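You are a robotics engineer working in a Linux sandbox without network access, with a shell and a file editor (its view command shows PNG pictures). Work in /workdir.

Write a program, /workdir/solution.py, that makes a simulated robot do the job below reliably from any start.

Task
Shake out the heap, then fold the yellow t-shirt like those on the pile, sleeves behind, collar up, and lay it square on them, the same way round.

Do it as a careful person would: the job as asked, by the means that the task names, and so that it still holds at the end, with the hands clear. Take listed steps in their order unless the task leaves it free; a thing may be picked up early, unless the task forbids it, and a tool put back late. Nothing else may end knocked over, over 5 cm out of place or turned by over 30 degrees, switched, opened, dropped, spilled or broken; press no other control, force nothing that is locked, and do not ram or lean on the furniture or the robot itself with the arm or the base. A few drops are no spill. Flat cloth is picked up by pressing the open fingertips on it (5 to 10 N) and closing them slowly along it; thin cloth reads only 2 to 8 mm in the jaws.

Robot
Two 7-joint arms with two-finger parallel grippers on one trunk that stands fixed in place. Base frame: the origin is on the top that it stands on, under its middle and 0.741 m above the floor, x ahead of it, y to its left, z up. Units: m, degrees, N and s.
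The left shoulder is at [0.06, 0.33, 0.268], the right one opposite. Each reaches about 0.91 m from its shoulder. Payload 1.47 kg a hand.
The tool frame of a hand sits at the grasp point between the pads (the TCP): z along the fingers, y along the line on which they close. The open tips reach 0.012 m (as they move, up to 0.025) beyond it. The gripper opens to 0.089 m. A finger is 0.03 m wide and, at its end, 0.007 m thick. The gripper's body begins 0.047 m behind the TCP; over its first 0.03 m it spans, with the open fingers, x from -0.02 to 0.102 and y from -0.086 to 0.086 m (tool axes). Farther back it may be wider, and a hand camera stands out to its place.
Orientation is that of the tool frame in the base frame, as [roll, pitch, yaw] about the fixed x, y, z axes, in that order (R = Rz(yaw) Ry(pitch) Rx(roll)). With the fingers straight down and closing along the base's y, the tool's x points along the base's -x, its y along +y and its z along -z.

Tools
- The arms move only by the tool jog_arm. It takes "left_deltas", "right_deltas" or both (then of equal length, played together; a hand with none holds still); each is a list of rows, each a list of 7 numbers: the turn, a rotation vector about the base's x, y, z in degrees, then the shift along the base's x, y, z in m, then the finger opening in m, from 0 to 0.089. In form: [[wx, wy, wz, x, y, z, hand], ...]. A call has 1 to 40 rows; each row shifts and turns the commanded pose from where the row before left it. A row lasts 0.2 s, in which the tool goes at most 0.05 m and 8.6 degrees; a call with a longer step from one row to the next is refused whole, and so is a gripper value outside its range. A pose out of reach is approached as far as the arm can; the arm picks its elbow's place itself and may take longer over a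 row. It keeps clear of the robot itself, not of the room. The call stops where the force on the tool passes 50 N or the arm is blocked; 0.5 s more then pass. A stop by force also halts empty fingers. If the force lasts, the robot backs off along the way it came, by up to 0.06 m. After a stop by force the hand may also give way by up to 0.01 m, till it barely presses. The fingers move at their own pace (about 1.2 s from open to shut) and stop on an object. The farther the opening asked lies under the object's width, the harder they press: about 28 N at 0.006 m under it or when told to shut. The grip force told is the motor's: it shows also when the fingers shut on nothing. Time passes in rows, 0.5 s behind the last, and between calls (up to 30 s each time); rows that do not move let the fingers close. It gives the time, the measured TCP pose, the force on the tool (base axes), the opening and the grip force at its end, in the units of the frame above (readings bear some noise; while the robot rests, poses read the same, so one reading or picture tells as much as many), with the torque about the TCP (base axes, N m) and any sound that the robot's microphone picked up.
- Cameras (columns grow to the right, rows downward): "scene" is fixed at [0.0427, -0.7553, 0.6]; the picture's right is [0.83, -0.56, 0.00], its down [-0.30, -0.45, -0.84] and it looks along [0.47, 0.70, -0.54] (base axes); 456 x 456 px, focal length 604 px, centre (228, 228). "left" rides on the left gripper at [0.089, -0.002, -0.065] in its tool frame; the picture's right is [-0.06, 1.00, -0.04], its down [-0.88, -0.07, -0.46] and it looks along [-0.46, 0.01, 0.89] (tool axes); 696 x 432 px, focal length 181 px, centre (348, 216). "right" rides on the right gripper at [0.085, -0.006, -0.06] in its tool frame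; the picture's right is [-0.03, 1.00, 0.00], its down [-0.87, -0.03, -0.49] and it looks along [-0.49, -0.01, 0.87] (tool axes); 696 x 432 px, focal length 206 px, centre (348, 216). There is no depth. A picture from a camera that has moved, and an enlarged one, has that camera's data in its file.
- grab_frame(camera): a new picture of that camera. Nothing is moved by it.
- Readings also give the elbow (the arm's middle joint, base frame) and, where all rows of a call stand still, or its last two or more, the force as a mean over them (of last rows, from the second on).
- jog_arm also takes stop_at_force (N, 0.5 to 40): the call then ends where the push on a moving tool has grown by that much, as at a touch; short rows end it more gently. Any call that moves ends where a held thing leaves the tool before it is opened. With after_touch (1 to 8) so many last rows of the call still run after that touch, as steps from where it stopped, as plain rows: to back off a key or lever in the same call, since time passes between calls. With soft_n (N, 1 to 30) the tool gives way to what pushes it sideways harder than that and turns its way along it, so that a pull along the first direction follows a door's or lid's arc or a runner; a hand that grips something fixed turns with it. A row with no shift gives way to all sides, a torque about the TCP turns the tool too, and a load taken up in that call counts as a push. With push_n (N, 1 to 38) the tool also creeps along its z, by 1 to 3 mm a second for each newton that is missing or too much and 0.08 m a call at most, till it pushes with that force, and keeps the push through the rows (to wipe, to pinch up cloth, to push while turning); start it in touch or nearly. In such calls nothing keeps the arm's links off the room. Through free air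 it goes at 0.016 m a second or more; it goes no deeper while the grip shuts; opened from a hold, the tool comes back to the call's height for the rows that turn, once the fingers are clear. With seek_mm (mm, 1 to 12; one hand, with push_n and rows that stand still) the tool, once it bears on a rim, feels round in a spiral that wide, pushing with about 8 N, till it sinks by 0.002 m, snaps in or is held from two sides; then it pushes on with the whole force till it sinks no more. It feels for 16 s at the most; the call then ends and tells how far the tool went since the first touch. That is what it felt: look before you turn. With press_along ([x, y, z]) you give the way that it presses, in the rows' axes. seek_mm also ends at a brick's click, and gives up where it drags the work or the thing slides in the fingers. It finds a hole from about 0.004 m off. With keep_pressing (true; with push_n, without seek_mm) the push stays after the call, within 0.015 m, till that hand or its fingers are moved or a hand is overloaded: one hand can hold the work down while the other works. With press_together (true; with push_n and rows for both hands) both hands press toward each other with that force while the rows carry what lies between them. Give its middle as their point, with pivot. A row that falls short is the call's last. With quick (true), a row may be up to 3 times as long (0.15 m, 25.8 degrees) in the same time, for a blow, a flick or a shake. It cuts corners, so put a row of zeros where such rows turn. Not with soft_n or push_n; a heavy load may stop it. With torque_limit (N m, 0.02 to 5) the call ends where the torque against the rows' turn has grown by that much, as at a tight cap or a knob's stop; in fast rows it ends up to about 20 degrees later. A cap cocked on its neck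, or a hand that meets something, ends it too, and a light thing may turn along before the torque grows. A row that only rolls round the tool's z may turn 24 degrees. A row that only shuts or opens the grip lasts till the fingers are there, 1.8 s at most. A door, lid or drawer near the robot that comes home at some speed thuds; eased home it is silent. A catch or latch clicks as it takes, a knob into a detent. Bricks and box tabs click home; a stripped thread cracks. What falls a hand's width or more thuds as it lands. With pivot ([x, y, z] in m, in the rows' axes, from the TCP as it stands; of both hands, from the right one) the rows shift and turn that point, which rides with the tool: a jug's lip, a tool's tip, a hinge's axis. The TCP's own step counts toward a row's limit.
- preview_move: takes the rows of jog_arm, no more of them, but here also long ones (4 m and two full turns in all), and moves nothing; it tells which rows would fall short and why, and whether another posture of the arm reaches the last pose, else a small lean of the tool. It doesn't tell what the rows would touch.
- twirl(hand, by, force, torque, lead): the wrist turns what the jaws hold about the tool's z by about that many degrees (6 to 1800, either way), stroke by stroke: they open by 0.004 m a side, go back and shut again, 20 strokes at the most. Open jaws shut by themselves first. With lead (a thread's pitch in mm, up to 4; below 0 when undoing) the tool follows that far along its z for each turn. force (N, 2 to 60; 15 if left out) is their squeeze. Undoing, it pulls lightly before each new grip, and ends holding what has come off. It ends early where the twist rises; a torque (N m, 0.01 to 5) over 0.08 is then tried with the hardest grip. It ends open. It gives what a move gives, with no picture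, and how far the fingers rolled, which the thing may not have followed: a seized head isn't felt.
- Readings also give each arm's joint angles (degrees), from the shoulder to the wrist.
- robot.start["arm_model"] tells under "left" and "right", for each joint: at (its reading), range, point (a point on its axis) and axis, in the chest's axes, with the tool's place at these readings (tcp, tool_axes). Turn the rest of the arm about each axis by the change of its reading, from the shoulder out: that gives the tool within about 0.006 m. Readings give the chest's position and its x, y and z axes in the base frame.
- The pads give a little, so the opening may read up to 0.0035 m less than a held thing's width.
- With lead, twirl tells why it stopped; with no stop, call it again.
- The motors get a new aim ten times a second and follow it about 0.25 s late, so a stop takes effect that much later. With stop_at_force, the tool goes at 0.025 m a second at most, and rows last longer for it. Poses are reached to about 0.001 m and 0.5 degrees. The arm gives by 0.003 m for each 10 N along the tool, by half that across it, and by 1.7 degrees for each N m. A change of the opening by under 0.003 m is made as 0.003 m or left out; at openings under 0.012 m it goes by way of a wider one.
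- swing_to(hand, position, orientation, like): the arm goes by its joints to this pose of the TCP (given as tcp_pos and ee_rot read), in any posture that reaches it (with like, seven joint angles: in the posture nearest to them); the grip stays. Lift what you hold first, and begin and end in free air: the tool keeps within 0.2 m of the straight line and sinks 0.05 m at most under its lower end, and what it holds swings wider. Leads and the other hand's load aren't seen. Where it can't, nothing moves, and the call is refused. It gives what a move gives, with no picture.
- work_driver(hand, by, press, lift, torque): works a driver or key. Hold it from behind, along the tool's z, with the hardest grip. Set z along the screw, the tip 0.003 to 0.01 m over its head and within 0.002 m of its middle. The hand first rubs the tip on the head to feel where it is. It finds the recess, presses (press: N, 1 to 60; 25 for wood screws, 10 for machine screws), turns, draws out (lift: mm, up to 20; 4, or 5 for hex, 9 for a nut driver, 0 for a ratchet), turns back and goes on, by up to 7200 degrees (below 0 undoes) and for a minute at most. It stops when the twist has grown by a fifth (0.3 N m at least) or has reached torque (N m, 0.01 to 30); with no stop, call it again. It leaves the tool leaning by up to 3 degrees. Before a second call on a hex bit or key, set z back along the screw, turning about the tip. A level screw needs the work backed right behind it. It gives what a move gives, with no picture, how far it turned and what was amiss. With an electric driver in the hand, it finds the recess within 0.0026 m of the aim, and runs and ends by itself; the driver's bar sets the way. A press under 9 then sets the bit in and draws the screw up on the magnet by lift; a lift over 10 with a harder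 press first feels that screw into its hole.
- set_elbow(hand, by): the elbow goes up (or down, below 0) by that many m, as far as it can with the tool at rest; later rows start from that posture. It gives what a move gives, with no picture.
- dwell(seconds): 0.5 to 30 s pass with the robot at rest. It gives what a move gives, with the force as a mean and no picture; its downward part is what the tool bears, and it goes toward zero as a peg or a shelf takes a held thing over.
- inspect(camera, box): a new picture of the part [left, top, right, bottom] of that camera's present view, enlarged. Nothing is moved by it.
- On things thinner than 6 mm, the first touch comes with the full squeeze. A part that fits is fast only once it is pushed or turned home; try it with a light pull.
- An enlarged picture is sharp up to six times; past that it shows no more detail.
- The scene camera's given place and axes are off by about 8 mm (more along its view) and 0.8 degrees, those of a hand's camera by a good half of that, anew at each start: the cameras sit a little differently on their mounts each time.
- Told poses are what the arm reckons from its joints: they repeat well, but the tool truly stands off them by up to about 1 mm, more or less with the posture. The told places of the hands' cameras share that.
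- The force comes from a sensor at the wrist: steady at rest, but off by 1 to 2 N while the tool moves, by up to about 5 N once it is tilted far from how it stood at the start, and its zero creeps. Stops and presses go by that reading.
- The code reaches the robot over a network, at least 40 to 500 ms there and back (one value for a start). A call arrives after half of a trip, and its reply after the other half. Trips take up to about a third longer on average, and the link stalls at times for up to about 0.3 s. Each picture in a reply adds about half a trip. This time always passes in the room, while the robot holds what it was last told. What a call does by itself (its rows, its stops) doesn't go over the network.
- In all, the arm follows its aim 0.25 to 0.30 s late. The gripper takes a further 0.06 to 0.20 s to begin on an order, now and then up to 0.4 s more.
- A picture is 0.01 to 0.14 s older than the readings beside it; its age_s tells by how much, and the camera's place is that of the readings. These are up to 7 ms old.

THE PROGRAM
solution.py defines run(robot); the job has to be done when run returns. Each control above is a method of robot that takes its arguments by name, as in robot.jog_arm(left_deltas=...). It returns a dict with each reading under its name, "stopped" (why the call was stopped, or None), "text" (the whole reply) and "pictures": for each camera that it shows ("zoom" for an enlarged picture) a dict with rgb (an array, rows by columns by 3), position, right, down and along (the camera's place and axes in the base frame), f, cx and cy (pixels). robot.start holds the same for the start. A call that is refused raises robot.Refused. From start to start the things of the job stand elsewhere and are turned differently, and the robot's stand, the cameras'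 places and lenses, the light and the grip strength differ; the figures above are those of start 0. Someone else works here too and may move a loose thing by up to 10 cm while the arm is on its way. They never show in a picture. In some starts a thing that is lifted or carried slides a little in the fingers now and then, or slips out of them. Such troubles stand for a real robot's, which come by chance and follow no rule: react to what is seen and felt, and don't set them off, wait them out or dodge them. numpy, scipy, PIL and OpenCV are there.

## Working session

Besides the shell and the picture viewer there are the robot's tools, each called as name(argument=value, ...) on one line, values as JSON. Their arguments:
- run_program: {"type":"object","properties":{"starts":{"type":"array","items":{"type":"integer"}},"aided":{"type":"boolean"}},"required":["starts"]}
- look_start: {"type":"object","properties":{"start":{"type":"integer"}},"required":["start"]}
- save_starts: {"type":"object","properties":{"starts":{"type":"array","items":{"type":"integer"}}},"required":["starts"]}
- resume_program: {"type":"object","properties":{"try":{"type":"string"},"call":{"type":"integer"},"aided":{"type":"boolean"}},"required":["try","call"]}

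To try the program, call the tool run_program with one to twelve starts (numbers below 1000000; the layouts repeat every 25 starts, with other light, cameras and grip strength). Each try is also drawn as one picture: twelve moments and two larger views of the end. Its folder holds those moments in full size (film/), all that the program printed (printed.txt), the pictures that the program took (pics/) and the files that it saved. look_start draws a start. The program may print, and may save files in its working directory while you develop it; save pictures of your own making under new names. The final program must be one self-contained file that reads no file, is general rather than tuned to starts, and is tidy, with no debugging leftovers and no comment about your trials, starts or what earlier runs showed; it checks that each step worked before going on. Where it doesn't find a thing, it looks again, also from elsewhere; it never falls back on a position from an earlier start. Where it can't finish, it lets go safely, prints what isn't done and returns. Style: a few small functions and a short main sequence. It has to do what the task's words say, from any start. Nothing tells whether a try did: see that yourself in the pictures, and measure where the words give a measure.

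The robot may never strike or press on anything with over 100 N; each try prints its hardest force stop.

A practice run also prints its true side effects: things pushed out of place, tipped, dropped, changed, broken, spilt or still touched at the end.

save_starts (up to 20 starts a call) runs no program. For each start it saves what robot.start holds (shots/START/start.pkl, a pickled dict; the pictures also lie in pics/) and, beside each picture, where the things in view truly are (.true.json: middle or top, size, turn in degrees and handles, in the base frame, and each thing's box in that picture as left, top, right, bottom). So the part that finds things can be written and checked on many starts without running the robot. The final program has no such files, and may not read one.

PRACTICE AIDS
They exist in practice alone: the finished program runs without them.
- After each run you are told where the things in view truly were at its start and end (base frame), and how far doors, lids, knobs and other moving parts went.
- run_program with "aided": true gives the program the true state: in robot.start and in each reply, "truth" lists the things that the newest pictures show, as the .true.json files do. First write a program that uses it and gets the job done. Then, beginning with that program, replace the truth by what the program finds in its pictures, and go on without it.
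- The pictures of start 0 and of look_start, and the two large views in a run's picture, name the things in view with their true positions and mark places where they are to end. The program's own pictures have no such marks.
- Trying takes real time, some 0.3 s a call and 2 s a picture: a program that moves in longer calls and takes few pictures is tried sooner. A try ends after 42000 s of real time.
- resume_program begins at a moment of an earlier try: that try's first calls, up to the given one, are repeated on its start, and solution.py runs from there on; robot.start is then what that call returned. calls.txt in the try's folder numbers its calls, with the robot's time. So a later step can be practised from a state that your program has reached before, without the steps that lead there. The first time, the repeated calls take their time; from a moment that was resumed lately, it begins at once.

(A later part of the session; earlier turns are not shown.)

```bash
cd /workdir && cat dev/core.py dev/hold.py
```

```text
"""Shake out a heaped t-shirt, fold it like those on the pile and lay it on them."""
import itertools

import cv2
import numpy as np
from scipy import ndimage, optimize, spatial
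from scipy.spatial.transform import Rotation

HANDS = ("left", "right")
BASE = {"left": np.array([0.06, 0.33]), "right": np.array([0.06, -0.33])}
SHOULDER_Z, UPPER_ARM, FOREARM = 0.268, 0.298, 0.351
TOOL, WRIST_OFFSET, TIP = 0.271, 0.076, 0.024   # wrist to fingertips, wrist to tool axis, TCP to fingertips
WRIST_REACH = 0.63
OPEN = 0.089


class Failed(Exception):
    """A step that cannot be done."""


# ---------------------------------------------------------------- geometry

def wrap(angle):
    return (angle + 180) % 360 - 180


def bearing(v):
    v = np.asarray(v)
    return np.degrees(np.arctan2(v[..., 1], v[..., 0]))


def unit(angle):
    return np.stack([np.cos(np.radians(angle)), np.sin(np.radians(angle))], -1)


def norm(v):
    return np.linalg.norm(v, axis=-1)


def at_height(xy, z):
    xy = np.asarray(xy, float)[..., :2]
    return np.concatenate([xy, np.broadcast_to(z, xy.shape[:-1])[..., None]], -1)


def placed(points, frame):
    """Points (along, across[, height]) of one or many frames (x, y, angle), in the base frame."""
    points, frame = np.asarray(points, float), np.asarray(frame, float)
    frame = frame.reshape(frame.shape[:-1] + (1,) * (points.ndim - 1) + (3,))
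    xy = frame[..., :2] + points[..., :1] * unit(frame[..., 2]) + points[..., 1:2] * unit(frame[..., 2] + 90)
    return at_height(xy, points[..., 2]) if points.shape[-1] == 3 else xy


def local(points, frame):
    return (np.asarray(points)[..., :2] - frame[:2]) @ np.stack([unit(frame[2]), unit(frame[2] + 90)], 1)


# ---------------------------------------------------------------- what the arms can reach

def azimuth(hand, tip):
    return bearing(np.asarray(tip)[..., :2] - BASE[hand])


def lean_for(hand, tip):
    """How far the fingers must lean outward to reach a far point, or (below 0) inward for a near one."""
    out, up = norm(tip[..., :2] - BASE[hand]), tip[..., 2] - SHOULDER_Z
    far, link = np.hypot(out, up), np.hypot(TOOL, WRIST_OFFSET)
    slack = np.arccos(np.clip((far ** 2 + link ** 2 - WRIST_REACH ** 2) / (2 * far * link), -1, 1))
    outward = np.degrees(np.arctan2(out, -up) - np.arctan2(WRIST_OFFSET, TOOL) - slack)
    return np.maximum(outward, 0) - np.interp(out, [0.08, 0.22], [31, 0])


BALL_RADII = np.array([0.025, 0.055, 0.05, 0.055, 0.06, 0.055, 0.06, 0.07, 0.08, 0.07, 0.07])


def arm_balls(hand, tip):
    """Centres of balls that cover the arm from fingers to foot, and by how much it falls short."""
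    out = norm(tip[..., :2] - BASE[hand])
    lean = lean_for(hand, tip)
    end, back = np.stack([out, tip[..., 2] - SHOULDER_Z], -1), unit(90 + lean)
    wrist = end + TOOL * back - WRIST_OFFSET * unit(lean)
    far = norm(wrist)
    bend = np.arccos(np.clip((far ** 2 + UPPER_ARM ** 2 - FOREARM ** 2) / (2 * far * UPPER_ARM), -1, 1))
    elbow = UPPER_ARM * unit(bearing(wrist) + np.degrees(bend))
    flat = np.stack([end + d * back for d in (0.03, 0.1, 0.18, 0.26)]
                    + [wrist + f * (elbow - wrist) for f in (0, 0.25, 0.5, 0.75, 1)]
                    + [0 * wrist, 0 * wrist - [0, 0.16]], -2)
    xy = BASE[hand] + flat[..., :1] * unit(azimuth(hand, tip))[..., None, :]
    return at_height(xy, flat[..., 1] + SHOULDER_Z), np.maximum(far - WRIST_REACH, 0)


def room(tips):
    """The least gap between the arms, and to the trunk, with the fingertips at these points; below 0 out of reach."""
    balls = {hand: arm_balls(hand, tip) for hand, tip in tips.items()}
    gaps = [np.where(short > 0.003, -short, (norm(b[..., :2]) - BALL_RADII - 0.04).min(-1))
            for b, short in balls.values()]
    if len(balls) == 2:
        apart = norm(balls["left"][0][..., :, None, :] - balls["right"][0][..., None, :, :])
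        gaps.append((apart - BALL_RADII[:, None] - BALL_RADII).min((-1, -2)))
    return np.min(gaps, 0)


def strain(paths, pinch=True):
    """How awkward fingertip paths (..., point, xyz) are for the arms; they cannot be done from about 1 on."""
    cost = (np.maximum(0.06 - room(paths).min(-1), 0) / 0.06) ** 2
    for hand, path in paths.items():
        lean = np.abs(lean_for(hand, path))
        cost = cost + pinch * (lean[..., 0] / 20) ** 2 + (lean[..., -1] / 60) ** 2 + (lean.max(-1) / 150) ** 2
    return cost


def shared_out(paths, pinch=True):
    """Gives one or two paths to the hands that do them best; returns them by hand, and the strain."""
    options = [dict(zip(hands, paths)) for hands in (HANDS, HANDS[::-1])]
    best = min(options, key=lambda option: strain(option, pinch))
    return best, strain(best, pinch)


def tool_rotation(hand, tip, heading, lean):
    """Fingers down with the camera toward heading, then leant away from the arm's foot."""
    axis = at_height(unit(azimuth(hand, tip) - 90), 0)
    upright = Rotation.from_euler("xz", np.stack([180 + 0 * heading, heading], -1), degrees=True)
    return Rotation.from_rotvec(axis * np.asarray(lean)[..., None], degrees=True) * upright


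# ---------------------------------------------------------------- moving

class Arms:
    """Moves the hands. A pose is the fingertips' x, y, z, the camera's heading, and a lean beyond the needed one."""

    def __init__(self, robot):
        self.robot, self.reading = robot, robot.start
        self.opening = dict.fromkeys(HANDS, OPEN)

    def tcp(self, hand):
        return (np.array(self.reading[hand + "_tcp_pos"]),
                Rotation.from_euler("xyz", self.reading[hand + "_ee_rot"], degrees=True))

    def pose(self, hand):
        position, rotation = self.tcp(hand)
        along = rotation.apply([0, 0, 1])
        tip = position + TIP * along
        out = azimuth(hand, tip)
        lean = bearing([-along[2], along[:2] @ unit(out)])
        roll = bearing((tool_rotation(hand, tip, out, lean).inv() * rotation).apply([1, 0, 0]))
        return np.r_[tip, out - roll, lean - lean_for(hand, tip)]

    def jog(self, rows, **options):
        """Plays rows of turns and shifts; tells whether all of them ran."""
        for first in range(0, len(next(iter(rows.values()))), 40):
            deltas = {hand + "_deltas": [[*map(float, row), self.opening[hand]][:7] for row in part[first:first + 40]]
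                      for hand, part in rows.items()}
            self.reading = self.robot.jog_arm(**deltas, **options)
            if self.reading["stopped"] or "out of reach" in self.reading["text"]:
                return False
        return True

    def move(self, ways, step=0.04, ease=True, **options):
        """Takes the hands through their poses together, by at most step metres a row."""
        turn = 20 if options.get("quick") else 7.5
        ways = {hand: np.vstack([self.pose(hand), way]) for hand, way in ways.items()}
        for way in ways.values():
            way[:, 3] = np.unwrap(way[:, 3], period=360)
        last = len(way) - 1

        def rows_at(times, hand):
            poses = np.stack([np.interp(times, np.arange(last + 1), column) for column in ways[hand].T], -1)
            tips = poses[:, :3]
            turns = tool_rotation(hand, tips, poses[:, 3], poses[:, 4] + lean_for(hand, tips))
            askew = (self.tcp(hand)[1] * turns[0].inv()).as_rotvec()
            turns = Rotation.from_rotvec(np.maximum(1 - times, 0)[:, None] * askew) * turns
            return np.hstack([(turns[1:] * turns[:-1].inv()).as_rotvec(degrees=True),
                              np.diff(tips - TIP * turns.apply([0, 0, 1]), axis=0)])

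        fine = np.linspace(0, last, 60 * last + 1)
        effort = np.max([np.maximum(norm(rows[:, :3]) / turn, norm(rows[:, 3:]) / step)
                         for rows in (rows_at(fine, hand) for hand in ways)], 0)
        effort = np.r_[0, np.cumsum(effort + 1e-9)]
        pace = np.ones(int(np.ceil(effort[-1])))
        if ease:
            pace = np.convolve(pace, [1, 1, 1])
        times = np.interp(np.r_[0, np.cumsum(pace)] / pace.sum() * effort[-1], effort, fine)
        return self.jog({hand: rows_at(times, hand) for hand in ways}, **options)

    def travel(self, goals):
        """Takes empty hands to their poses: up, across by a way that keeps the arms apart, and down."""
        now = {hand: self.pose(hand) for hand in HANDS}
        goals = {**now, **goals}

        def way(hand, tucked):
            ends = np.array([now[hand], goals[hand]])
            ends[:, 2] = np.maximum(ends[:, 2], 0.16)
            poses = np.linspace(*ends, 9)
            if tucked:
                out = np.interp(np.arange(9), [0, 2, 6, 8], np.repeat(azimuth(hand, ends), 2))
                far = np.interp(np.arange(9), [0, 2, 6, 8], np.insert(norm(ends[:, :2] - BASE[hand]), 1, [0.24, 0.24]))
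            else:
                out, far = np.linspace(*azimuth(hand, ends), 9), np.linspace(*norm(ends[:, :2] - BASE[hand]), 9)
            poses[:, :2] = BASE[hand] + far[:, None] * unit(out)
            poses[:, 3] = out + np.linspace(*wrap(ends[:, 3] - azimuth(hand, ends)), 9)
            return poses

        options = [{"left": way("left", a), "right": way("right", b)} for a, b in ((0, 0), (1, 0), (0, 1), (1, 1))]
        best = max(options, key=lambda ways: min(room({h: w[1:-1, :3] for h, w in ways.items()}).min(), 0.06))
        if not self.move(best, step=0.1, ease=False, quick=True):
            self.unwind()
            self.move({hand: way[-1] for hand, way in best.items()})
        self.unwind()

    def unwind(self):
        """Brings elbows that have wandered sideways back over their arms."""
        for hand in HANDS:
            joints, pose = self.reading[hand + "_joint angles"], self.pose(hand)
            if max(abs(joints[2]), abs(joints[4])) > 20:
                out, sign = azimuth(hand, pose), np.sign(BASE[hand][1])
                like = [-sign * out, 0, 0, 100, 0, 80, sign * wrap(pose[3] - out)]
                try:
                    self.reading = self.robot.swing_to(hand=hand, position=self.reading[hand + "_tcp_pos"],
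                                                       orientation=self.reading[hand + "_ee_rot"], like=[*map(float, like)])
                except self.robot.Refused as e:
                    print("refused", e)

    def shift(self, hands, by, rows=1, **options):
        return self.jog({hand: [np.r_[0, 0, 0, np.divide(by, rows)]] * rows for hand in hands}, **options)

    def holds(self, hands):
        return all(self.reading[hand + "_width"] > 0.0008 for hand in hands)

    def press(self, hands, force):
        """Lets the fingertips sink till they bear on what is under them."""
        for rows in (3, 4, 6, 10, 10):
            self.shift(hands, [0, 0, 0], rows, push_n=force)
            if all(self.reading[hand + "_wrist_force"][2] > 0.6 * force for hand in hands):
                break

    def pinch(self, poses, opening):
        """Presses the open fingertips on the cloth at these poses and closes them slowly."""
        self.opening.update(dict.fromkeys(poses, opening))
        self.travel(poses)
        if not self.move({hand: pose + [0, 0, 0.006, 0, 0] for hand, pose in poses.items()}):
            raise Failed("the hands do not get down to the cloth")
        self.press(poses, 7)
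        self.opening.update(dict.fromkeys(poses, 0.0))
        widths = np.r_[np.arange(opening - 0.005, 0.012, -0.005), 0, 0]
        self.jog(dict.fromkeys(poses, [[0, 0, 0.3 * (-1) ** k, 0, 0, 0, w] for k, w in enumerate(widths)]), push_n=7)
        return self.holds(poses)

    def carry(self, ways, step=0.035, **options):
        if not (self.move(ways, step, **options) and self.holds(ways)):
            raise Failed("the shirt slipped or the arms were stopped")

    def release(self, hands):
        self.opening.update(dict.fromkeys(hands, 0.035))
        self.jog({hand: [[0, 0, 0, 0, 0, up] for up in [0.002] * 4 + [0.03] * 3] for hand in hands})
```

```bash
cd /workdir && cat dev/cam.py dev/table.py dev/dbg.py dev/stub.py
```

```text
# ---------------------------------------------------------------- pictures

def project(picture, points):
    """Columns and rows of base-frame points; far outside the picture for those behind the camera."""
    ray = np.asarray(points, float) - picture["position"]
    depth = np.maximum(ray @ picture["along"], 1e-3)[..., None]
    return np.stack([ray @ picture["right"], ray @ picture["down"]], -1) * picture["f"] / depth + [picture["cx"], picture["cy"]]


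def viewing_pose(hand, above, target, height=0.5):
    """A pose near the point above from which the hand's camera sees the target clear of the fingers."""
    out = azimuth(hand, above)
    far = np.clip(norm(above - BASE[hand]) - 0.06, 0.3, 0.52)
    tip = at_height(BASE[hand] + far * unit(out), height)
    ahead = (target - BASE[hand]) @ unit(out) - far - 0.06
    lean = 12 + 0.85 * np.degrees(np.arctan2(ahead, height + 0.11))
    return np.r_[tip, out, max(lean - lean_for(hand, tip), 0)]


def close_up(robot, hand, whole, centre, radius):
    """An enlarged picture of a round patch of the table."""
    size = np.array(whole["rgb"].shape[1::-1])
    rim = project(whole, at_height(centre + radius * unit(np.arange(0, 360, 20)), 0.0))
    box = size * min(1, (np.ptp(rim, axis=0) / size).max())
    corner = np.clip((rim.min(0) + rim.max(0) - box) / 2, 0, size - box)
    return robot.inspect(camera=hand, box=[int(v) for v in (*corner, *(corner + box))])["pictures"]["zoom"]


def grid(frame, half, cell):
    """The base-frame points of a square raster round a frame; rows run across it, columns along it."""
    steps = np.arange(-half, half + cell / 2, cell)
    return placed(np.stack(np.meshgrid(steps, steps), -1), frame)


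def from_above(picture, points, height):
    """A hand picture's log colours at the points of a level raster, and where they are seen clear of the fingers."""
    points = at_height(points, height)
    pixels = (project(picture, points) - 0.5).astype(np.float32)
    colours = cv2.remap(picture["rgb"].astype(np.float32), pixels, None, cv2.INTER_LINEAR,
                        borderMode=cv2.BORDER_REPLICATE)
    seen = np.all((pixels >= 0) & (pixels <= np.array(picture["rgb"].shape[1::-1]) - 1), -1)
    return np.log(colours + 12), seen & (pixels[..., 1] < picture["cy"] + 0.26 * picture["f"])


def blur(image, sigma):
    return cv2.GaussianBlur(np.asarray(image, np.float32), (0, 0), sigma)


def grown(mask, cells):
    """The mask grown by so many cells, or shrunk if below 0."""
    if cells < 0:
        return ~grown(~mask, -cells)
    return cv2.distanceTransform((~mask).astype(np.uint8), cv2.DIST_L2, 5) <= cells


def largest(mask):
    labels, count = ndimage.label(mask)
    return labels == 1 + np.argmax(np.bincount(labels.ravel())[1:]) if count else mask


def off_robot(points):
    """How far points of the table lie from the feet of the arms and of the trunk."""
    plates = [norm(np.maximum(np.abs(points[..., :2] - base) - [0.085, 0.068], 0)) for base in BASE.values()]
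    return np.min(plates + [norm(points[..., :2]) - 0.06], 0)


def find_table(pictures, height):
    """The sides (nx, ny, d) of the part of the top that is seen, with n.p + d < 0 on it, and the angle of its grain."""
    points = grid([0.3, 0, 0], 0.9, 0.004)
    ahead = points[..., 0] > 0.16
    wood, other, slopes = False, False, 0
    for picture in pictures:
        colours, seen = from_above(picture, points, height)
        light = blur(colours[..., :2].mean(-1), 1)
        dy, dx = np.gradient(light)
        dark = light < np.median(light[seen & ahead & (norm(points) < 0.45)]) - 0.55
        wood, other = wood | seen, other | seen & (dark | (np.hypot(dx, dy) > 0.1))
        slopes = slopes + seen * (dx + 1j * dy) ** 2 / (dx ** 2 + dy ** 2 + 1e-5)
    top = grown(largest(grown(wood & ~other & ahead, -5)), 6)
    feet = [base + [-0.08, side] for base in BASE.values() for side in (-0.06, 0.06)]
    sides = spatial.ConvexHull(np.vstack([points[top], feet])).equations
    return sides, np.degrees(np.angle(slopes[grown(top, -5)].sum())) / 2 + 90


import os, pickle, time
START = int(os.getcwd().split("start")[-1].split("_")[0]) if "start" in os.getcwd() else -1
DATA = {}
def log(*a):
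    with open("log.txt", "a") as f: print(*a, file=f)
_jog = Arms.jog
def jog(self, rows, **o):
    t = time.time()
    ok = _jog(self, rows, **o)
    r = self.reading
    log("jog", len(next(iter(rows.values()))), o, "%.0fs t=%.1f" % (time.time() - t, r["t"]), *[(h[0], np.round(self.pose(h), 3).tolist(), r[h + "_wrist_force"], r[h + "_width"], [int(j) for j in r[h + "_joint angles"]]) for h in rows])
    if not ok:
        m = "STOP t=%.1f %s %s" % (r["t"], r["stopped"], [l[:160] for l in r["text"].split("\n") if "reach" in l])
        log(m); print(m)
    return ok
Arms.jog = jog
def keep(name, value):
    DATA[name] = value
    pickle.dump(DATA, open("d.pkl", "wb"))

from types import SimpleNamespace
LAY = pickle.load(open("/workdir/dev/layouts.pkl", "rb"))
TURNS = (-38, 38) if START % 2 else (38, -38)
def note(*a):
    a = [np.round(x, 3).tolist() if isinstance(x, (np.ndarray, np.floating, float)) else x for x in a]
    print(*a); log(*a)
SURVEY = {"left": np.array([0.39, 0.23, 0.55, -17, 22]), "right": np.array([0.41, -0.26, 0.55, 11, 24])}
PARKED = {h: np.r_[BASE[h] + [0.3, 0.4 * BASE[h][1]], 0.4, 0, 0] for h in HANDS}
def shirt_of(r):
    T = [t for t in r.get("truth") or [] if "neck" in t]
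    return T[0] if T else None
def snap(A, name, F):
    A.shift(HANDS, [0, 0, 0], 3)
    P = {}
    mid = (A.pose("left")[:2] + A.pose("right")[:2]) / 2
    for h in HANDS:
        r = A.robot.grab_frame(camera=h)
        P[h, "full"] = r["pictures"][h]
        P[h] = close_up(A.robot, h, r["pictures"][h], mid, 0.17)
    T = shirt_of(r)
    keep(name, (P, T, {h: A.pose(h) for h in HANDS}))
    if T: note(name, local(np.array(T["own_corners"][:2] + [T["neck"]]), np.r_[mid, F[2]]), [c[2] for c in T["own_corners"][:2]])
def final(A, B):
    A.travel({"left": viewing_pose("left", B.pile[:2], B.pile[:2], 0.35), "right": viewing_pose("right", B.pile[:2] + [0.1, -0.3], B.pile[:2], 0.3)})
    P = {}
    for h in HANDS:
        r = A.robot.grab_frame(camera=h)
        P[h] = close_up(A.robot, h, r["pictures"][h], B.pile[:2], 0.19)
        cv2.imwrite("v_end%s.png" % h, P[h]["rgb"][..., ::-1])
    T = shirt_of(r)
    keep("end", (P, T))
    if T: note("end", local(np.array(T["own_corners"][:2] + [T["neck"]]), B.pile), T["top_z"], T["lies_open"])
class Bench:
    def __init__(self, A=None, n=None):
        l = LAY[START % 25 if n is None else n]
        self.sides, self.pile, self.count = l["sides"], np.array(l["pile"]), 0
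        G = grid([0.4, -0.1, 0], 0.4, 0.01).reshape(-1, 2)
        self.middle = G[(self.free(G) - 0.3 * norm(G - [0.4, 0])).argmax()]
        if A is None: return
        A.opening.update(dict.fromkeys(HANDS, 0.0))
        ok = (self.free(G) > 0.06) & (norm(G - l["shirt"]["centre"][:2]) > 0.22)
        p = G[ok][np.abs(norm(G[ok] - BASE["right"]) - 0.33).argmin()]
        pose = np.r_[p, 0.02, azimuth("right", p), 0]
        A.travel({"right": pose, "left": PARKED["left"]}); A.move({"right": pose}); A.press(["right"], 8)
        self.z = A.pose("right")[2]; self.pile_z = self.z + 0.033
        A.opening.update(dict.fromkeys(HANDS, OPEN))
        cal = []
        for h in HANDS:
            out = azimuth(h, self.pile)
            p = BASE[h] + max(norm(self.pile[:2] - BASE[h]), 0.28) * unit(out)
            for z, roll in ((0.18, -90), (0.42, -90), (0.42, 90), (0.18, 90)):
                A.travel({**PARKED, h: np.r_[p, z, out + roll, 0]})
                r = A.robot.grab_frame(camera=h)
                cal.append((h, close_up(A.robot, h, r["pictures"][h], self.pile[:2], 0.15)))
        keep("cal", (cal, self.z, A.robot.start["truth"]))
    def free(self, P):
        q = np.abs(local(P, self.pile)) - [.115, .095]
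        return np.min([-(P @ self.sides[:, :2].T + self.sides[:, 2]).max(-1), off_robot(P), norm(np.maximum(q, 0)) + np.minimum(q.max(-1), 0)], 0)
    def look(self, A):
        A.opening.update(dict.fromkeys(HANDS, OPEN))
        A.travel(SURVEY)
        P = {}
        for h in HANDS:
            r = A.robot.grab_frame(camera=h)
            T = shirt_of(r)
            P[h, "full"] = r["pictures"][h]
            P[h] = close_up(A.robot, h, r["pictures"][h], np.array([0.42, -0.12]), 0.36)
            P[h, "tight"] = close_up(A.robot, h, r["pictures"][h], np.array(T["centre"][:2]), 0.28)
        name = "s%d" % self.count; self.count += 1
        keep(name, (P, T)); log(name, T)
        cv2.imwrite("v_%s.png" % name, P["right"]["rgb"][..., ::-1])
        C = np.array(T["own_corners"])[:, :2]; mid = C[:2].mean(0); c = np.array(T["centre"][:2])
        S = SimpleNamespace(hem=None, corners=C[2:], middle=c, flat=T["lies_open"] > 0.9, face_up=None)
        if T["lies_open"] > 0.5 and norm(C[0] - C[1]) > 0.27:
            a = bearing(c - mid); a += wrap(2 * (bearing(C[0] - C[1]) + 90 - a)) / 2
            if S.flat: a = bearing(np.array(T["neck"][:2]) - mid)
            S.hem = np.r_[mid - 0.009 * unit(a), a]
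            if T["lies_open"] > 0.72: S.face_up = local(C[0], S.hem)[1] > 0
        note(name, T["lies_open"], S.hem, S.face_up)
        return S
```

```bash
cd /workdir && cat dev/job.py
```

```text
# ---------------------------------------------------------------- ways of two hands

# Points of the shirt: along it from the hem, across it from its middle, and above the table.
HALF_OUTLINE = np.array([[0, 0], [0, .08], [0, .16], [.09, .16], [.18, .16], [.26, .16], [.26, .195], [.33, .2],
                         [.39, .16], [.435, .055], [.425, 0]])
OUTLINE = np.vstack([HALF_OUTLINE, HALF_OUTLINE[-2:0:-1] * [1, -1]])
HEM_GRIP, SLEEVE_GRIP, SHOULDER_GRIP = np.array([[0.019, 0.143], [0.325, 0.17], [0.402, 0.07]])
SIDE_FOLD = 0.092
LAYING = np.array([[0.47, 0, 0.46], [0.38, 0, 0.4], [0.05, 0, 0.045], [0.01, 0, 0.008]])


def between(middles, line, span):
    """Both hands' fingertips, a span apart round these middles; line is the bearing from right to left."""
    half = at_height(np.asarray(span)[..., None] / 2 * unit(line), 0)
    return {"left": middles + half, "right": middles - half}


def on_both_sides(point, frames, sign):
    """The fingertips on a point of the shirt and on its mirror image; with sign 1 the left hand has the point."""
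    return between(placed([[point[0], 0, 0]], frames), frames[..., 2:] + 90 * sign, 2 * point[1])


def side_fold(frames, side):
    """The paths on which a hem corner and a sleeve are turned over onto the back."""
    arc = np.array([[1, 0], [0.5, 0.6], [0, 0.8], [-0.5, 0.55], [-1, 0.2]])
    return [placed([[along, side * (SIDE_FOLD + out), up] for out, up in arc * (across - SIDE_FOLD)], frames)
            for along, across in (HEM_GRIP, SLEEVE_GRIP)]


def joined(*paths):
    """Two-hand paths, linked by moves in which the line between the hands turns without the arms crossing."""
    whole = paths[0]
    for path in paths[1:]:
        ends = [(p["left"][k], p["right"][k]) for p, k in ((whole, -1), (path, 0))]
        link = np.linspace(*[[*(a + b) / 2, 90 + wrap(bearing(a - b) - 90), norm(a - b)] for a, b in ends], 6)[1:-1]
        link = between(link[:, :3], link[:, 3], link[:, 4])
        whole = {hand: np.vstack([whole[hand], link[hand], path[hand]]) for hand in HANDS}
    return whole


def posed(paths):
    """Poses for two paths: jaws closing square to the line between the hands, unless they would not be level."""
    line = paths["left"] - paths["right"]
    options = []
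    for hand in HANDS:
        out, lean = azimuth(hand, paths[hand]), lean_for(hand, paths[hand][0])
        options.append([])
        for turn in range(0, 360, 15):
            roll = np.unwrap(wrap(bearing(line) + turn - out), period=360)
            cost = unit(turn)[1] ** 2 + (lean * unit(roll[0])[1] / 6) ** 2 + (np.abs(roll).max() / 165) ** 12
            options[-1].append((cost, np.c_[paths[hand], out + roll, 0 * out]))

    def cost_of(left, right):
        gap = np.min([norm(left[1][:, :2] + a * unit(left[1][:, 3]) - right[1][:, :2] - b * unit(right[1][:, 3]))
                      for a, b in ((0, 0.09), (0.09, 0), (0.09, 0.09))])
        return left[0] + right[0] + 100 * max(0.115 - gap, 0)

    best = min(itertools.product(*options), key=lambda both: cost_of(*both))
    return {hand: option[1] for hand, option in zip(HANDS, best)}


def part(ways, which):
    return {hand: way[which] for hand, way in ways.items()}


def best_place(bench, sign, span, afterwards):
    """The frame at which a hanging sheet is best laid down, given what is to be done with it there, and its cost."""
    frames = np.stack(np.meshgrid(np.arange(0.1, 0.66, 0.015), np.arange(-0.5, 0.5, 0.015), np.arange(-180, 180, 7.5)), -1)
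    frames = frames[bench.free(frames[..., :2]) > 0.12]
    frames[:, :2] -= 0.22 * unit(frames[:, 2])
    free = bench.free(placed(np.vstack([OUTLINE, [[0, span / 2], [0, -span / 2]]]), frames)).min(-1)
    roomy = np.argsort(-free)[:4000]
    frames, free = frames[roomy], free[roomy]
    cost = strain(between(placed(LAYING, frames), frames[:, 2:] + 90 * sign, span), pinch=False)
    cost += afterwards(frames) + (np.maximum(0.025 - free, 0) / (0.03 if afterwards is to_fold else 0.06)) ** 2
    return frames[cost.argmin()], cost.min()


def to_open(frames):
    return np.min([strain(on_both_sides([0.28, 0.18], frames, sign)) for sign in (1, -1)], 0)


def to_change_hands(frames):
    return sum(strain(on_both_sides(HEM_GRIP, frames, sign)) for sign in (1, -1))


def to_fold(frames):
    sides = [np.min([strain(dict(zip(hands, side_fold(frames, side)))) for hands in (HANDS, HANDS[::-1])], 0)
             for side in (1, -1)]
    return sum(sides) + 2 * strain(on_both_sides(SHOULDER_GRIP, frames, 1))


# ---------------------------------------------------------------- the job

def grip(arms, bench, ways, opening, inward):
    """Pinches the cloth where the ways begin; a hand that comes up empty tries again farther in."""
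    poses = {hand: way[0] + [0, 0, 0.003, 0, 0] for hand, way in ways.items()}
    for _ in range(3):
        if arms.pinch(poses, opening):
            return
        for hand, pose in poses.items():
            pose[:2] += (not arms.holds([hand])) * 0.008 * unit(bearing(inward - pose[:2]))
        arms.release(poses)
    raise Failed("the fingers do not get hold of the cloth")


def stretch(arms, most):
    """Draws the hands apart till the cloth between them is taut; returns their span."""
    def span_and_pull():
        line = arms.pose("left")[:3] - arms.pose("right")[:3]
        pull = np.subtract(arms.reading["right_wrist_force"], arms.reading["left_wrist_force"]) / 2
        return norm(line), line / norm(line), pull @ line / norm(line)

    arms.shift(HANDS, [0, 0, 0], 3)
    span, line, slack = span_and_pull()
    pull = slack
    while span < most and pull - slack < 0.7:
        arms.jog({hand: [np.r_[0, 0, 0, sign * 0.013 * line]] + [np.zeros(6)] * 3 for hand, sign in zip(HANDS, (1, -1))})
        if not arms.holds(HANDS):
            raise Failed("the shirt slipped")
        span, line, pull = span_and_pull()
    return span


def shake(arms):
    arms.jog(dict.fromkeys(HANDS, [[0, 0, 0, 0, 0, up] for up in (-0.07, 0, 0.07, 0) * 2]), quick=True)


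def shake_and_lay(arms, bench, picks, inward, frame, sign, most=0.0):
    """Lifts the shirt by two points, shakes it and draws it down onto the table so that it trails along the frame."""
    span = norm(picks["left"][0] - picks["right"][0])

    def way(wide):
        paths = joined({hand: tip + [[0, 0, 0], [0, 0, 0.15]] for hand, tip in picks.items()},
                       between(at_height([bench.middle], 0.52), 90, span),
                       between(placed(LAYING, frame), frame[2] + 90 * sign, span))
        poses = posed({hand: path + [0, 0, bench.z] for hand, path in paths.items()})
        apart = (paths["left"] - paths["right"]) * (wide / span - 1) / 2
        poses["left"][:, :3] += apart
        poses["right"][:, :3] -= apart
        return poses

    grip(arms, bench, way(span), 0.04 if most else 0.032, inward)
    arms.carry(part(way(span), np.s_[1:7]), 0.045)
    ways = way(stretch(arms, most) if most else span)
    shake(arms)
    arms.carry(part(ways, np.s_[7:12]))
    arms.shift(HANDS, [0, 0, 0], 3)
    arms.carry(part(ways, np.s_[12:]))
    arms.release(HANDS)


def put_down(arms, bench):
    """Lets go of the shirt; if it hangs from a hand, after drawing it down along the middle of the table."""
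    for hand, other in (HANDS, HANDS[::-1]):
        if arms.holds([hand]):
            arms.release([other])
            path = at_height(bench.middle, bench.z) + [[0, 0, 0.55], [0.13, 0, 0.5], [-0.15, 0, 0.03]]
            ways = {hand: path, other: at_height(BASE[other] + [0.3, 0.7 * BASE[other][1]], 0.4) + 0 * path}
            arms.move({h: np.c_[way, azimuth(h, way), np.zeros(3)] for h, way in ways.items()})
    arms.release(HANDS)


def spread_out(arms, bench):
    """Shakes the shirt out till it lies flat on its front where it can be folded; returns its frame."""
    shirt = bench.look(arms)
    if shirt.hem is None:
        picks, _ = shared_out(at_height(shirt.corners, 0)[:, None])
        (frame, _), sign = min(((best_place(bench, s, 0.42, to_open), s) for s in (1, -1)), key=lambda o: o[0][1])
        note("open", frame, sign)
        return shake_and_lay(arms, bench, picks, shirt.middle, frame, sign, most=0.46)
    if shirt.flat and not shirt.face_up and to_fold(shirt.hem) < 3:
        return shirt.hem
    plans = []
    for sign in (1, -1):
        picks = on_both_sides(HEM_GRIP, shirt.hem, sign)
        choices = [(laid, to_change_hands, 3) for laid in (1, -1)]
        if shirt.face_up is not None:
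            choices.append((-sign if shirt.face_up else sign, to_fold, 0))
        for laid, afterwards, delay in choices:
            frame, cost = best_place(bench, laid, 2 * HEM_GRIP[1], afterwards)
            plans.append((2 * strain(picks) + cost + delay, picks, frame, laid))
    cost, picks, frame, laid = min(plans, key=lambda plan: plan[0])
    note("hem", frame, laid, cost)
    shake_and_lay(arms, bench, picks, shirt.middle, frame, laid)


def fold_side(arms, bench, frame, side):
    paths, _ = shared_out([path + [0, 0, bench.z] for path in side_fold(frame, side)])
    ways = posed(paths)
    grip(arms, bench, ways, 0.03, placed([0.22, 0], frame))
    arms.carry(part(ways, np.s_[1:]), 0.03)
    arms.release(HANDS)


def lay_on_pile(arms, bench, strip):
    """Lifts the strip by its shoulders, lays its lower half on the pile and folds the upper half over it."""
    span, length = 2 * SHOULDER_GRIP[1], SHOULDER_GRIP[0]
    pile = bench.pile + [0, 0, 180]

    def path(points, frame, z):
        return between(placed(np.insert(points, 1, 0, axis=1) + [0, 0, z], frame), frame[2] + 90, span)

    def poses(paths):
        line = bearing(paths["left"] - paths["right"])
        crowded = {hand: np.maximum(-lean_for(other, paths[other]), 0) for hand, other in (HANDS, HANDS[::-1])}
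        return {hand: np.c_[paths[hand], line + 180 + turn, 1.3 * crowded[hand]] for hand, turn in zip(HANDS, TURNS)}

    lifting = path([[length, 0], [0.75 * length, 0.2], [0.25 * length, length + 0.08]], strip, bench.z)
    grip(arms, bench, poses(lifting), 0.03, strip[:2])
    arms.carry(part(poses(lifting), np.s_[1:]))
    snap(arms, "hang", strip)
    trial = path([[0.13, length + 0.02], [0.19, length - 0.02], [0.3, length - 0.11]], strip, bench.z)
    arms.carry(poses(trial))
    snap(arms, "trial", strip)
    folding = path([[-0.085, length + 0.033], [-0.025, length - 0.022], [0.155, 0.19], [0.02, 0.135], [-0.06, 0.045], [-0.078, 0.018]],
                   pile, bench.pile_z)
    ways = poses(joined(part(lifting, np.s_[-1:]), folding))
    arms.carry(part(ways, np.s_[:6]))
    snap(arms, "over", pile)
    arms.carry(part(ways, np.s_[6:8]), 0.03)
    snap(arms, "half", pile)
    arms.carry(part(ways, np.s_[8:]), 0.03)
    arms.release(HANDS)


def run(robot):
    arms = Arms(robot)
    bench = Bench(arms)
    for _ in range(6):
        try:
            frame = spread_out(arms, bench)
            if frame is not None:
                for side in (1, -1):
                    fold_side(arms, bench, frame, side)
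                    bench.look(arms)
                lay_on_pile(arms, bench, frame)
                bench.look(arms)
                final(arms, bench)
                return
        except Failed as why:
            print(why)
            put_down(arms, bench)
            bench.look(arms)
            return
```

run_program(starts=[218,204,217,219,203,200], aided=true)

```text
start 218: the program ran to its end; ended at 344 s after 221 calls; force stops 0; side effects: none; picture: runs/022_start218/film.png
truly, at the start (base frame, m): yellow t-shirt middle [0.437, -0.33, 0.027], its own corners (two of the hem, then the upper outer ends) [[0.366, -0.296, -0.004], [0.433, -0.323, -0.004], [0.434, -0.44, -0.004], [0.426, -0.236, -0.004]], the middle of its top edge [0.5, -0.39, 0.0], 20% lying open; folded t-shirt middle [0.226, 0.092, 0.026], turned 133.0 degrees; folded t-shirt middle [0.221, 0.099, 0.005], turned 130.0 degrees
truly, at the end (base frame, m): yellow t-shirt middle [0.252, 0.093, 0.041], its own corners (two of the hem, then the upper outer ends) [[0.204, -0.046, 0.041], [0.145, 0.039, 0.048], [0.202, 0.152, 0.051], [0.391, 0.05, 0.008]], the middle of its top edge [0.178, 0.012, 0.056], 34% lying open; folded t-shirt middle [0.226, 0.095, 0.026], turned 131.0 degrees
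s0 0.2 None None
open [0.197, -0.259, 7.5] 1
s1 0.62 [0.451, -0.217, -176.589] None
hem [0.281, -0.01, -52.5] 1 3.407
s2 0.82 [0.284, -0.006, -53.471] True
hem [0.197, -0.244, 7.5] 1 1.405
s3 0.84 [0.216, -0.242, 8.973] False
hem [0.197, -0.244, 7.5] 1 1.281
s4 0.83 [0.195, -0.249, 15.838] False
hem [0.197, -0.244, 7.5] 1 1.412
s5 0.92 [0.193, -0.253, 19.615] False
s6 0.72 None None
s7 0.48 None None
hang [[-0.017, -0.033], [-0.033, 0.001], [0.016, -0.026]] [0.04, 0.083]
trial [[-0.19, -0.082], [-0.169, 0.018], [0.018, -0.025]] [0.007, 0.02]
over [[-0.036, -0.045], [-0.033, 0.004], [0.017, -0.025]] [0.032, 0.067]
half [[-0.262, -0.083], [-0.239, 0.014], [0.018, -0.026]] [0.039, 0.055]
s8 0.34 None None
end [[0.11, 0.086], [0.095, -0.016], [0.09, 0.026]] 0.074 0.34

start 204: the program ran to its end; ended at 263 s after 162 calls; force stops 1, the hardest at 70 N; side effects: none; picture: runs/022_start204/film.png
truly, at the start (base frame, m): yellow t-shirt middle [0.39, -0.269, 0.023], its own corners (two of the hem, then the upper outer ends) [[0.331, -0.216, -0.007], [0.388, -0.262, -0.007], [0.354, -0.373, -0.008], [0.407, -0.176, -0.008]], the middle of its top edge [0.432, -0.345, -0.004], 21% lying open; folded t-shirt middle [0.215, 0.068, 0.022], turned 102.0 degrees; folded t-shirt middle [0.219, 0.075, 0.001], turned 100.0 degrees
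truly, at the end (base frame, m): yellow t-shirt middle [0.367, -0.18, -0.003], its own corners (two of the hem, then the upper outer ends) [[0.24, -0.389, -0.001], [0.138, -0.116, 0.01], [0.407, 0.008, -0.008], [0.493, -0.278, -0.004]], the middle of its top edge [0.556, -0.113, -0.007], 84% lying open; folded t-shirt middle [0.21, 0.071, 0.022], turned 98.0 degrees; folded t-shirt middle [0.219, 0.075, 0.001], turned 100.0 degrees
STOP t=11.2 stopped in row 4 (right hand): the force on the tool passed its limit at 70 N (the readings are from after the stop); the commanded pose is now the measured one []
s0 0.21 None None
open [0.227, -0.254, 22.5] 1
s1 0.63 [0.462, -0.148, -160.656] None
hem [0.281, -0.01, -52.5] 1 3.585
s2 0.83 [0.288, -0.021, -49.821] True
hem [0.197, -0.239, 22.5] 1 1.471
s3 0.75 None None
open [0.227, -0.254, 22.5] 1
s4 0.72 [0.516, -0.172, -160.033] None
hem [0.281, -0.01, -52.5] 1 3.585
s5 0.86 [0.285, -0.015, -50.27] False
hem [0.197, -0.239, 22.5] 1 1.208

start 217: the program ran to its end; ended at 277 s after 167 calls; force stops 0; side effects: none; picture: runs/022_start217/film.png
truly, at the start (base frame, m): yellow t-shirt middle [0.503, -0.272, 0.022], its own corners (two of the hem, then the upper outer ends) [[0.428, -0.247, -0.008], [0.498, -0.266, -0.008], [0.513, -0.382, -0.009], [0.481, -0.181, -0.009]], the middle of its top edge [0.573, -0.324, -0.005], 20% lying open; folded t-shirt middle [0.314, 0.13, 0.021], turned 130.0 degrees; folded t-shirt middle [0.306, 0.141, 0.0], turned 128.0 degrees
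truly, at the end (base frame, m): yellow t-shirt middle [0.38, -0.174, -0.003], its own corners (two of the hem, then the upper outer ends) [[0.209, -0.154, 0.0], [0.4, 0.055, 0.006], [0.608, -0.173, -0.002], [0.311, -0.327, 0.002]], the middle of its top edge [0.472, -0.344, -0.007], 72% lying open; folded t-shirt middle [0.308, 0.136, 0.021], turned 132.0 degrees; folded t-shirt middle [0.305, 0.142, 0.0], turned 128.0 degrees
s0 0.2 None None
open [0.217, -0.212, 15.0] 1
s1 0.63 [0.465, -0.131, -169.312] None
hem [0.281, -0.025, -52.5] 1 3.507
s2 0.81 [0.29, -0.029, -52.831] True
hem [0.217, -0.197, 15.0] 1 0.885
s3 0.76 [0.255, -0.19, 22.049] False
hem [0.217, -0.197, 15.0] 1 0.697
s4 0.61 None None
open [0.217, -0.212, 15.0] 1
s5 0.7 [0.49, -0.144, -163.866] None
hem [0.281, -0.025, -52.5] 1 3.507

start 219: the program ran to its end; ended at 278 s after 190 calls; force stops 1, the hardest at 50 N; side effects: none; picture: runs/022_start219/film.png
truly, at the start (base frame, m): yellow t-shirt middle [0.529, -0.239, 0.028], its own corners (two of the hem, then the upper outer ends) [[0.495, -0.167, -0.003], [0.53, -0.231, -0.003], [0.455, -0.321, -0.003], [0.58, -0.16, -0.003]], the middle of its top edge [0.539, -0.325, 0.001], 21% lying open; folded t-shirt middle [0.305, 0.181, 0.027], turned 126.0 degrees; folded t-shirt middle [0.297, 0.194, 0.006], turned 123.0 degrees
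truly, at the end (base frame, m): yellow t-shirt middle [0.311, 0.166, 0.053], its own corners (two of the hem, then the upper outer ends) [[0.251, 0.087, 0.046], [0.205, 0.138, 0.05], [0.298, 0.252, 0.054], [0.305, 0.141, 0.044]], the middle of its top edge [0.248, 0.14, 0.074], 25% lying open; folded t-shirt middle [0.305, 0.181, 0.027], turned 126.0 degrees; folded t-shirt middle [0.297, 0.194, 0.006], turned 123.0 degrees
STOP t=11.1 stopped in row 6 (right hand): the force on the tool passed its limit at 50 N (the readings are from after the stop); the commanded pose is now the measured one []
s0 0.21 None None
open [0.202, -0.182, 15.0] 1
s1 0.6 [0.449, -0.11, -167.3] None
hem [0.313, 0.043, -75.0] 1 3.215
s2 0.92 [0.309, 0.053, -73.85] True
hem [0.24, -0.125, 0.0] 1 0.62
s3 0.91 [0.233, -0.129, 1.965] False
s4 0.72 None None
s5 0.52 None None
hang [[-0.031, -0.016], [-0.034, 0.004], [0.003, -0.002]] [0.096, 0.073]
trial [[-0.16, -0.018], [-0.188, 0.026], [0.004, -0.001]] [0.01, 0.012]
over [[-0.03, -0.008], [-0.031, 0.012], [0.003, -0.002]] [0.082, 0.058]
half [[-0.245, -0.037], [-0.261, 0.022], [0.003, -0.002]] [0.051, 0.051]
s6 0.25 None None
end [[0.099, 0.044], [0.106, -0.024], [0.07, -0.0]] 0.096 0.25

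start 203: the program ran to its end; ended at 275 s after 159 calls; force stops 0; side effects: none; picture: runs/022_start203/film.png
truly, at the start (base frame, m): yellow t-shirt middle [0.478, -0.181, 0.03], its own corners (two of the hem, then the upper outer ends) [[0.407, -0.146, 0.0], [0.474, -0.174, 0.0], [0.472, -0.291, -0.001], [0.468, -0.087, -0.001]], the middle of its top edge [0.54, -0.242, 0.004], 21% lying open; folded t-shirt middle [0.224, 0.201, 0.03], turned 112.0 degrees; folded t-shirt middle [0.227, 0.208, 0.008], turned 109.0 degrees
truly, at the end (base frame, m): yellow t-shirt middle [0.393, -0.039, 0.003], its own corners (two of the hem, then the upper outer ends) [[0.237, -0.243, 0.001], [0.157, 0.03, 0.01], [0.45, 0.125, 0.006], [0.521, -0.167, 0.007]], the middle of its top edge [0.577, 0.014, 0.0], 88% lying open; folded t-shirt middle [0.224, 0.201, 0.03], turned 112.0 degrees; folded t-shirt middle [0.227, 0.208, 0.008], turned 109.0 degrees
s0 0.21 None None
open [0.202, -0.167, 15.0] 1
s1 0.59 [0.456, -0.074, -165.163] None
hem [0.301, 0.093, -67.5] 1 3.14
s2 0.75 [0.31, 0.083, -66.633] True
hem [0.202, -0.107, 15.0] 1 0.59
s3 0.76 [0.243, -0.121, 17.515] False
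hem [0.202, -0.107, 15.0] 1 0.561
s4 0.79 [0.198, -0.11, 15.579] False
hem [0.202, -0.107, 15.0] 1 0.574
s5 0.8 [0.192, -0.111, 19.599] False
hem [0.202, -0.107, 15.0] 1 0.564

start 200: the program ran to its end; ended at 243 s after 151 calls; force stops 0; side effects: none; picture: runs/022_start200/film.png
truly, at the start (base frame, m): yellow t-shirt middle [0.413, -0.262, 0.031], its own corners (two of the hem, then the upper outer ends) [[0.353, -0.211, 0.0], [0.411, -0.255, 0.0], [0.382, -0.368, 0.0], [0.426, -0.169, 0.0]], the middle of its top edge [0.459, -0.336, 0.004], 20% lying open; folded t-shirt middle [0.213, 0.15, 0.03], turned 113.0 degrees; folded t-shirt middle [0.212, 0.158, 0.009], turned 110.0 degrees
truly, at the end (base frame, m): yellow t-shirt middle [0.382, -0.138, 0.004], its own corners (two of the hem, then the upper outer ends) [[0.234, -0.352, 0.001], [0.162, -0.072, 0.0], [0.43, 0.022, 0.004], [0.557, -0.25, 0.02]], the middle of its top edge [0.564, -0.07, 0.001], 85% lying open; folded t-shirt middle [0.213, 0.151, 0.03], turned 112.0 degrees; folded t-shirt middle [0.212, 0.159, 0.009], turned 110.0 degrees
s0 0.2 None None
open [0.202, -0.212, 15.0] 1
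s1 0.62 [0.449, -0.132, -167.65] None
hem [0.301, 0.063, -67.5] 1 3.183
s2 0.79 [0.307, 0.057, -67.166] True
hem [0.202, -0.212, 15.0] 1 0.951
s3 0.74 [0.219, -0.208, 18.435] False
hem [0.202, -0.212, 15.0] 1 0.939
s4 0.79 [0.192, -0.22, 18.192] False
hem [0.202, -0.212, 15.0] 1 1.207
s5 0.83 [0.191, -0.215, 15.409] False
hem [0.202, -0.212, 15.0] 1 1.256
```

```bash
cd /workdir && cat dev/o.py dev/m.py && ls runs/022_start218 && python3 dev/m.py /tmp/a.png 6 330 runs/022_start{218,204,217,219,203,200}/v_s{0,1,2,3,4,5}.png
```

```text
# o.py out cols half cell run:name[:hand] ... ortho views round the shirt
import sys,pickle
for f in ['core','cam']: exec(open(f'/workdir/dev/{f}.py').read())
out,cols,half,cell=sys.argv[1],int(sys.argv[2]),float(sys.argv[3]),float(sys.argv[4])
ims=[]
for a in sys.argv[5:]:
    run,name,*hand=a.split(':'); D=pickle.load(open(f'/workdir/runs/{run}/d.pkl','rb'))
    P,T=D[name]; T0=D.get('b',D[name])[1]
    hem=np.array(T0['own_corners'][:2])[:,:2].mean(0); ang=bearing(np.array(T0['neck'][:2])-hem)
    F=np.r_[T['centre'][:2],ang-90]
    G=grid(F,half,cell)[::-1]
    c,seen=from_above(P[hand[0] if hand else 'right'],G,0.005)
    im=np.clip(np.exp(c)-12,0,255).astype(np.uint8)[...,::-1].copy()
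    for p in T['own_corners']+[T['neck']]:
        q=local(np.array(p),F); cv2.circle(im,(int((q[0]+half)/cell),int((half-q[1])/cell)),2,(0,0,255),-1)
    for k in np.arange(-half,half,0.05): cv2.line(im,(int((k+half)/cell),0),(int((k+half)/cell),5),(0,0,0)); cv2.line(im,(0,int((k+half)/cell)),(5,int((k+half)/cell)),(0,0,0))
    cv2.putText(im,a,(8,20),0,0.45,(255,255,255)); ims.append(im)
while len(ims)%cols: ims.append(0*ims[0])
cv2.imwrite(out,np.vstack([np.hstack(ims[k:k+cols]) for k in range(0,len(ims),cols)]))
import sys, cv2, numpy as np
# m.py out cols width files...
out,cols,w=sys.argv[1],int(sys.argv[2]),int(sys.argv[3])
ims=[]
for f in sys.argv[4:]:
    im=cv2.imread(f)
    if im is None: continue
    im=cv2.resize(im,(w,int(im.shape[0]*w/im.shape[1])),interpolation=cv2.INTER_AREA if w<im.shape[1] else cv2.INTER_CUBIC)
    lab='/'.join(x for x in f.replace('runs/','').replace('.png','').replace('.jpg','').split('/') if x not in('pics','film','','tmp'))
    cv2.putText(im,lab,(3,13),0,0.42,(0,0,0),3); cv2.putText(im,lab,(3,13),0,0.42,(255,255,255),1)
    ims.append(im)
rows=[]
for k in range(0,len(ims),cols):
    r=ims[k:k+cols]; h=max(i.shape[0] for i in r)
    R=np.zeros((h,w*cols,3),np.uint8)
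    for j,i in enumerate(r): R[:i.shape[0],j*w:(j+1)*w]=i
    rows.append(R)
cv2.imwrite(out,np.vstack(rows))
calls.txt
d.pkl
film
film.png
log.txt
pics
printed.txt
solution.py
v_endleft.png
v_endright.png
v_s0.png
v_s1.png
v_s2.png
v_s3.png
v_s4.png
v_s5.png
v_s6.png
v_s7.png
v_s8.png
```

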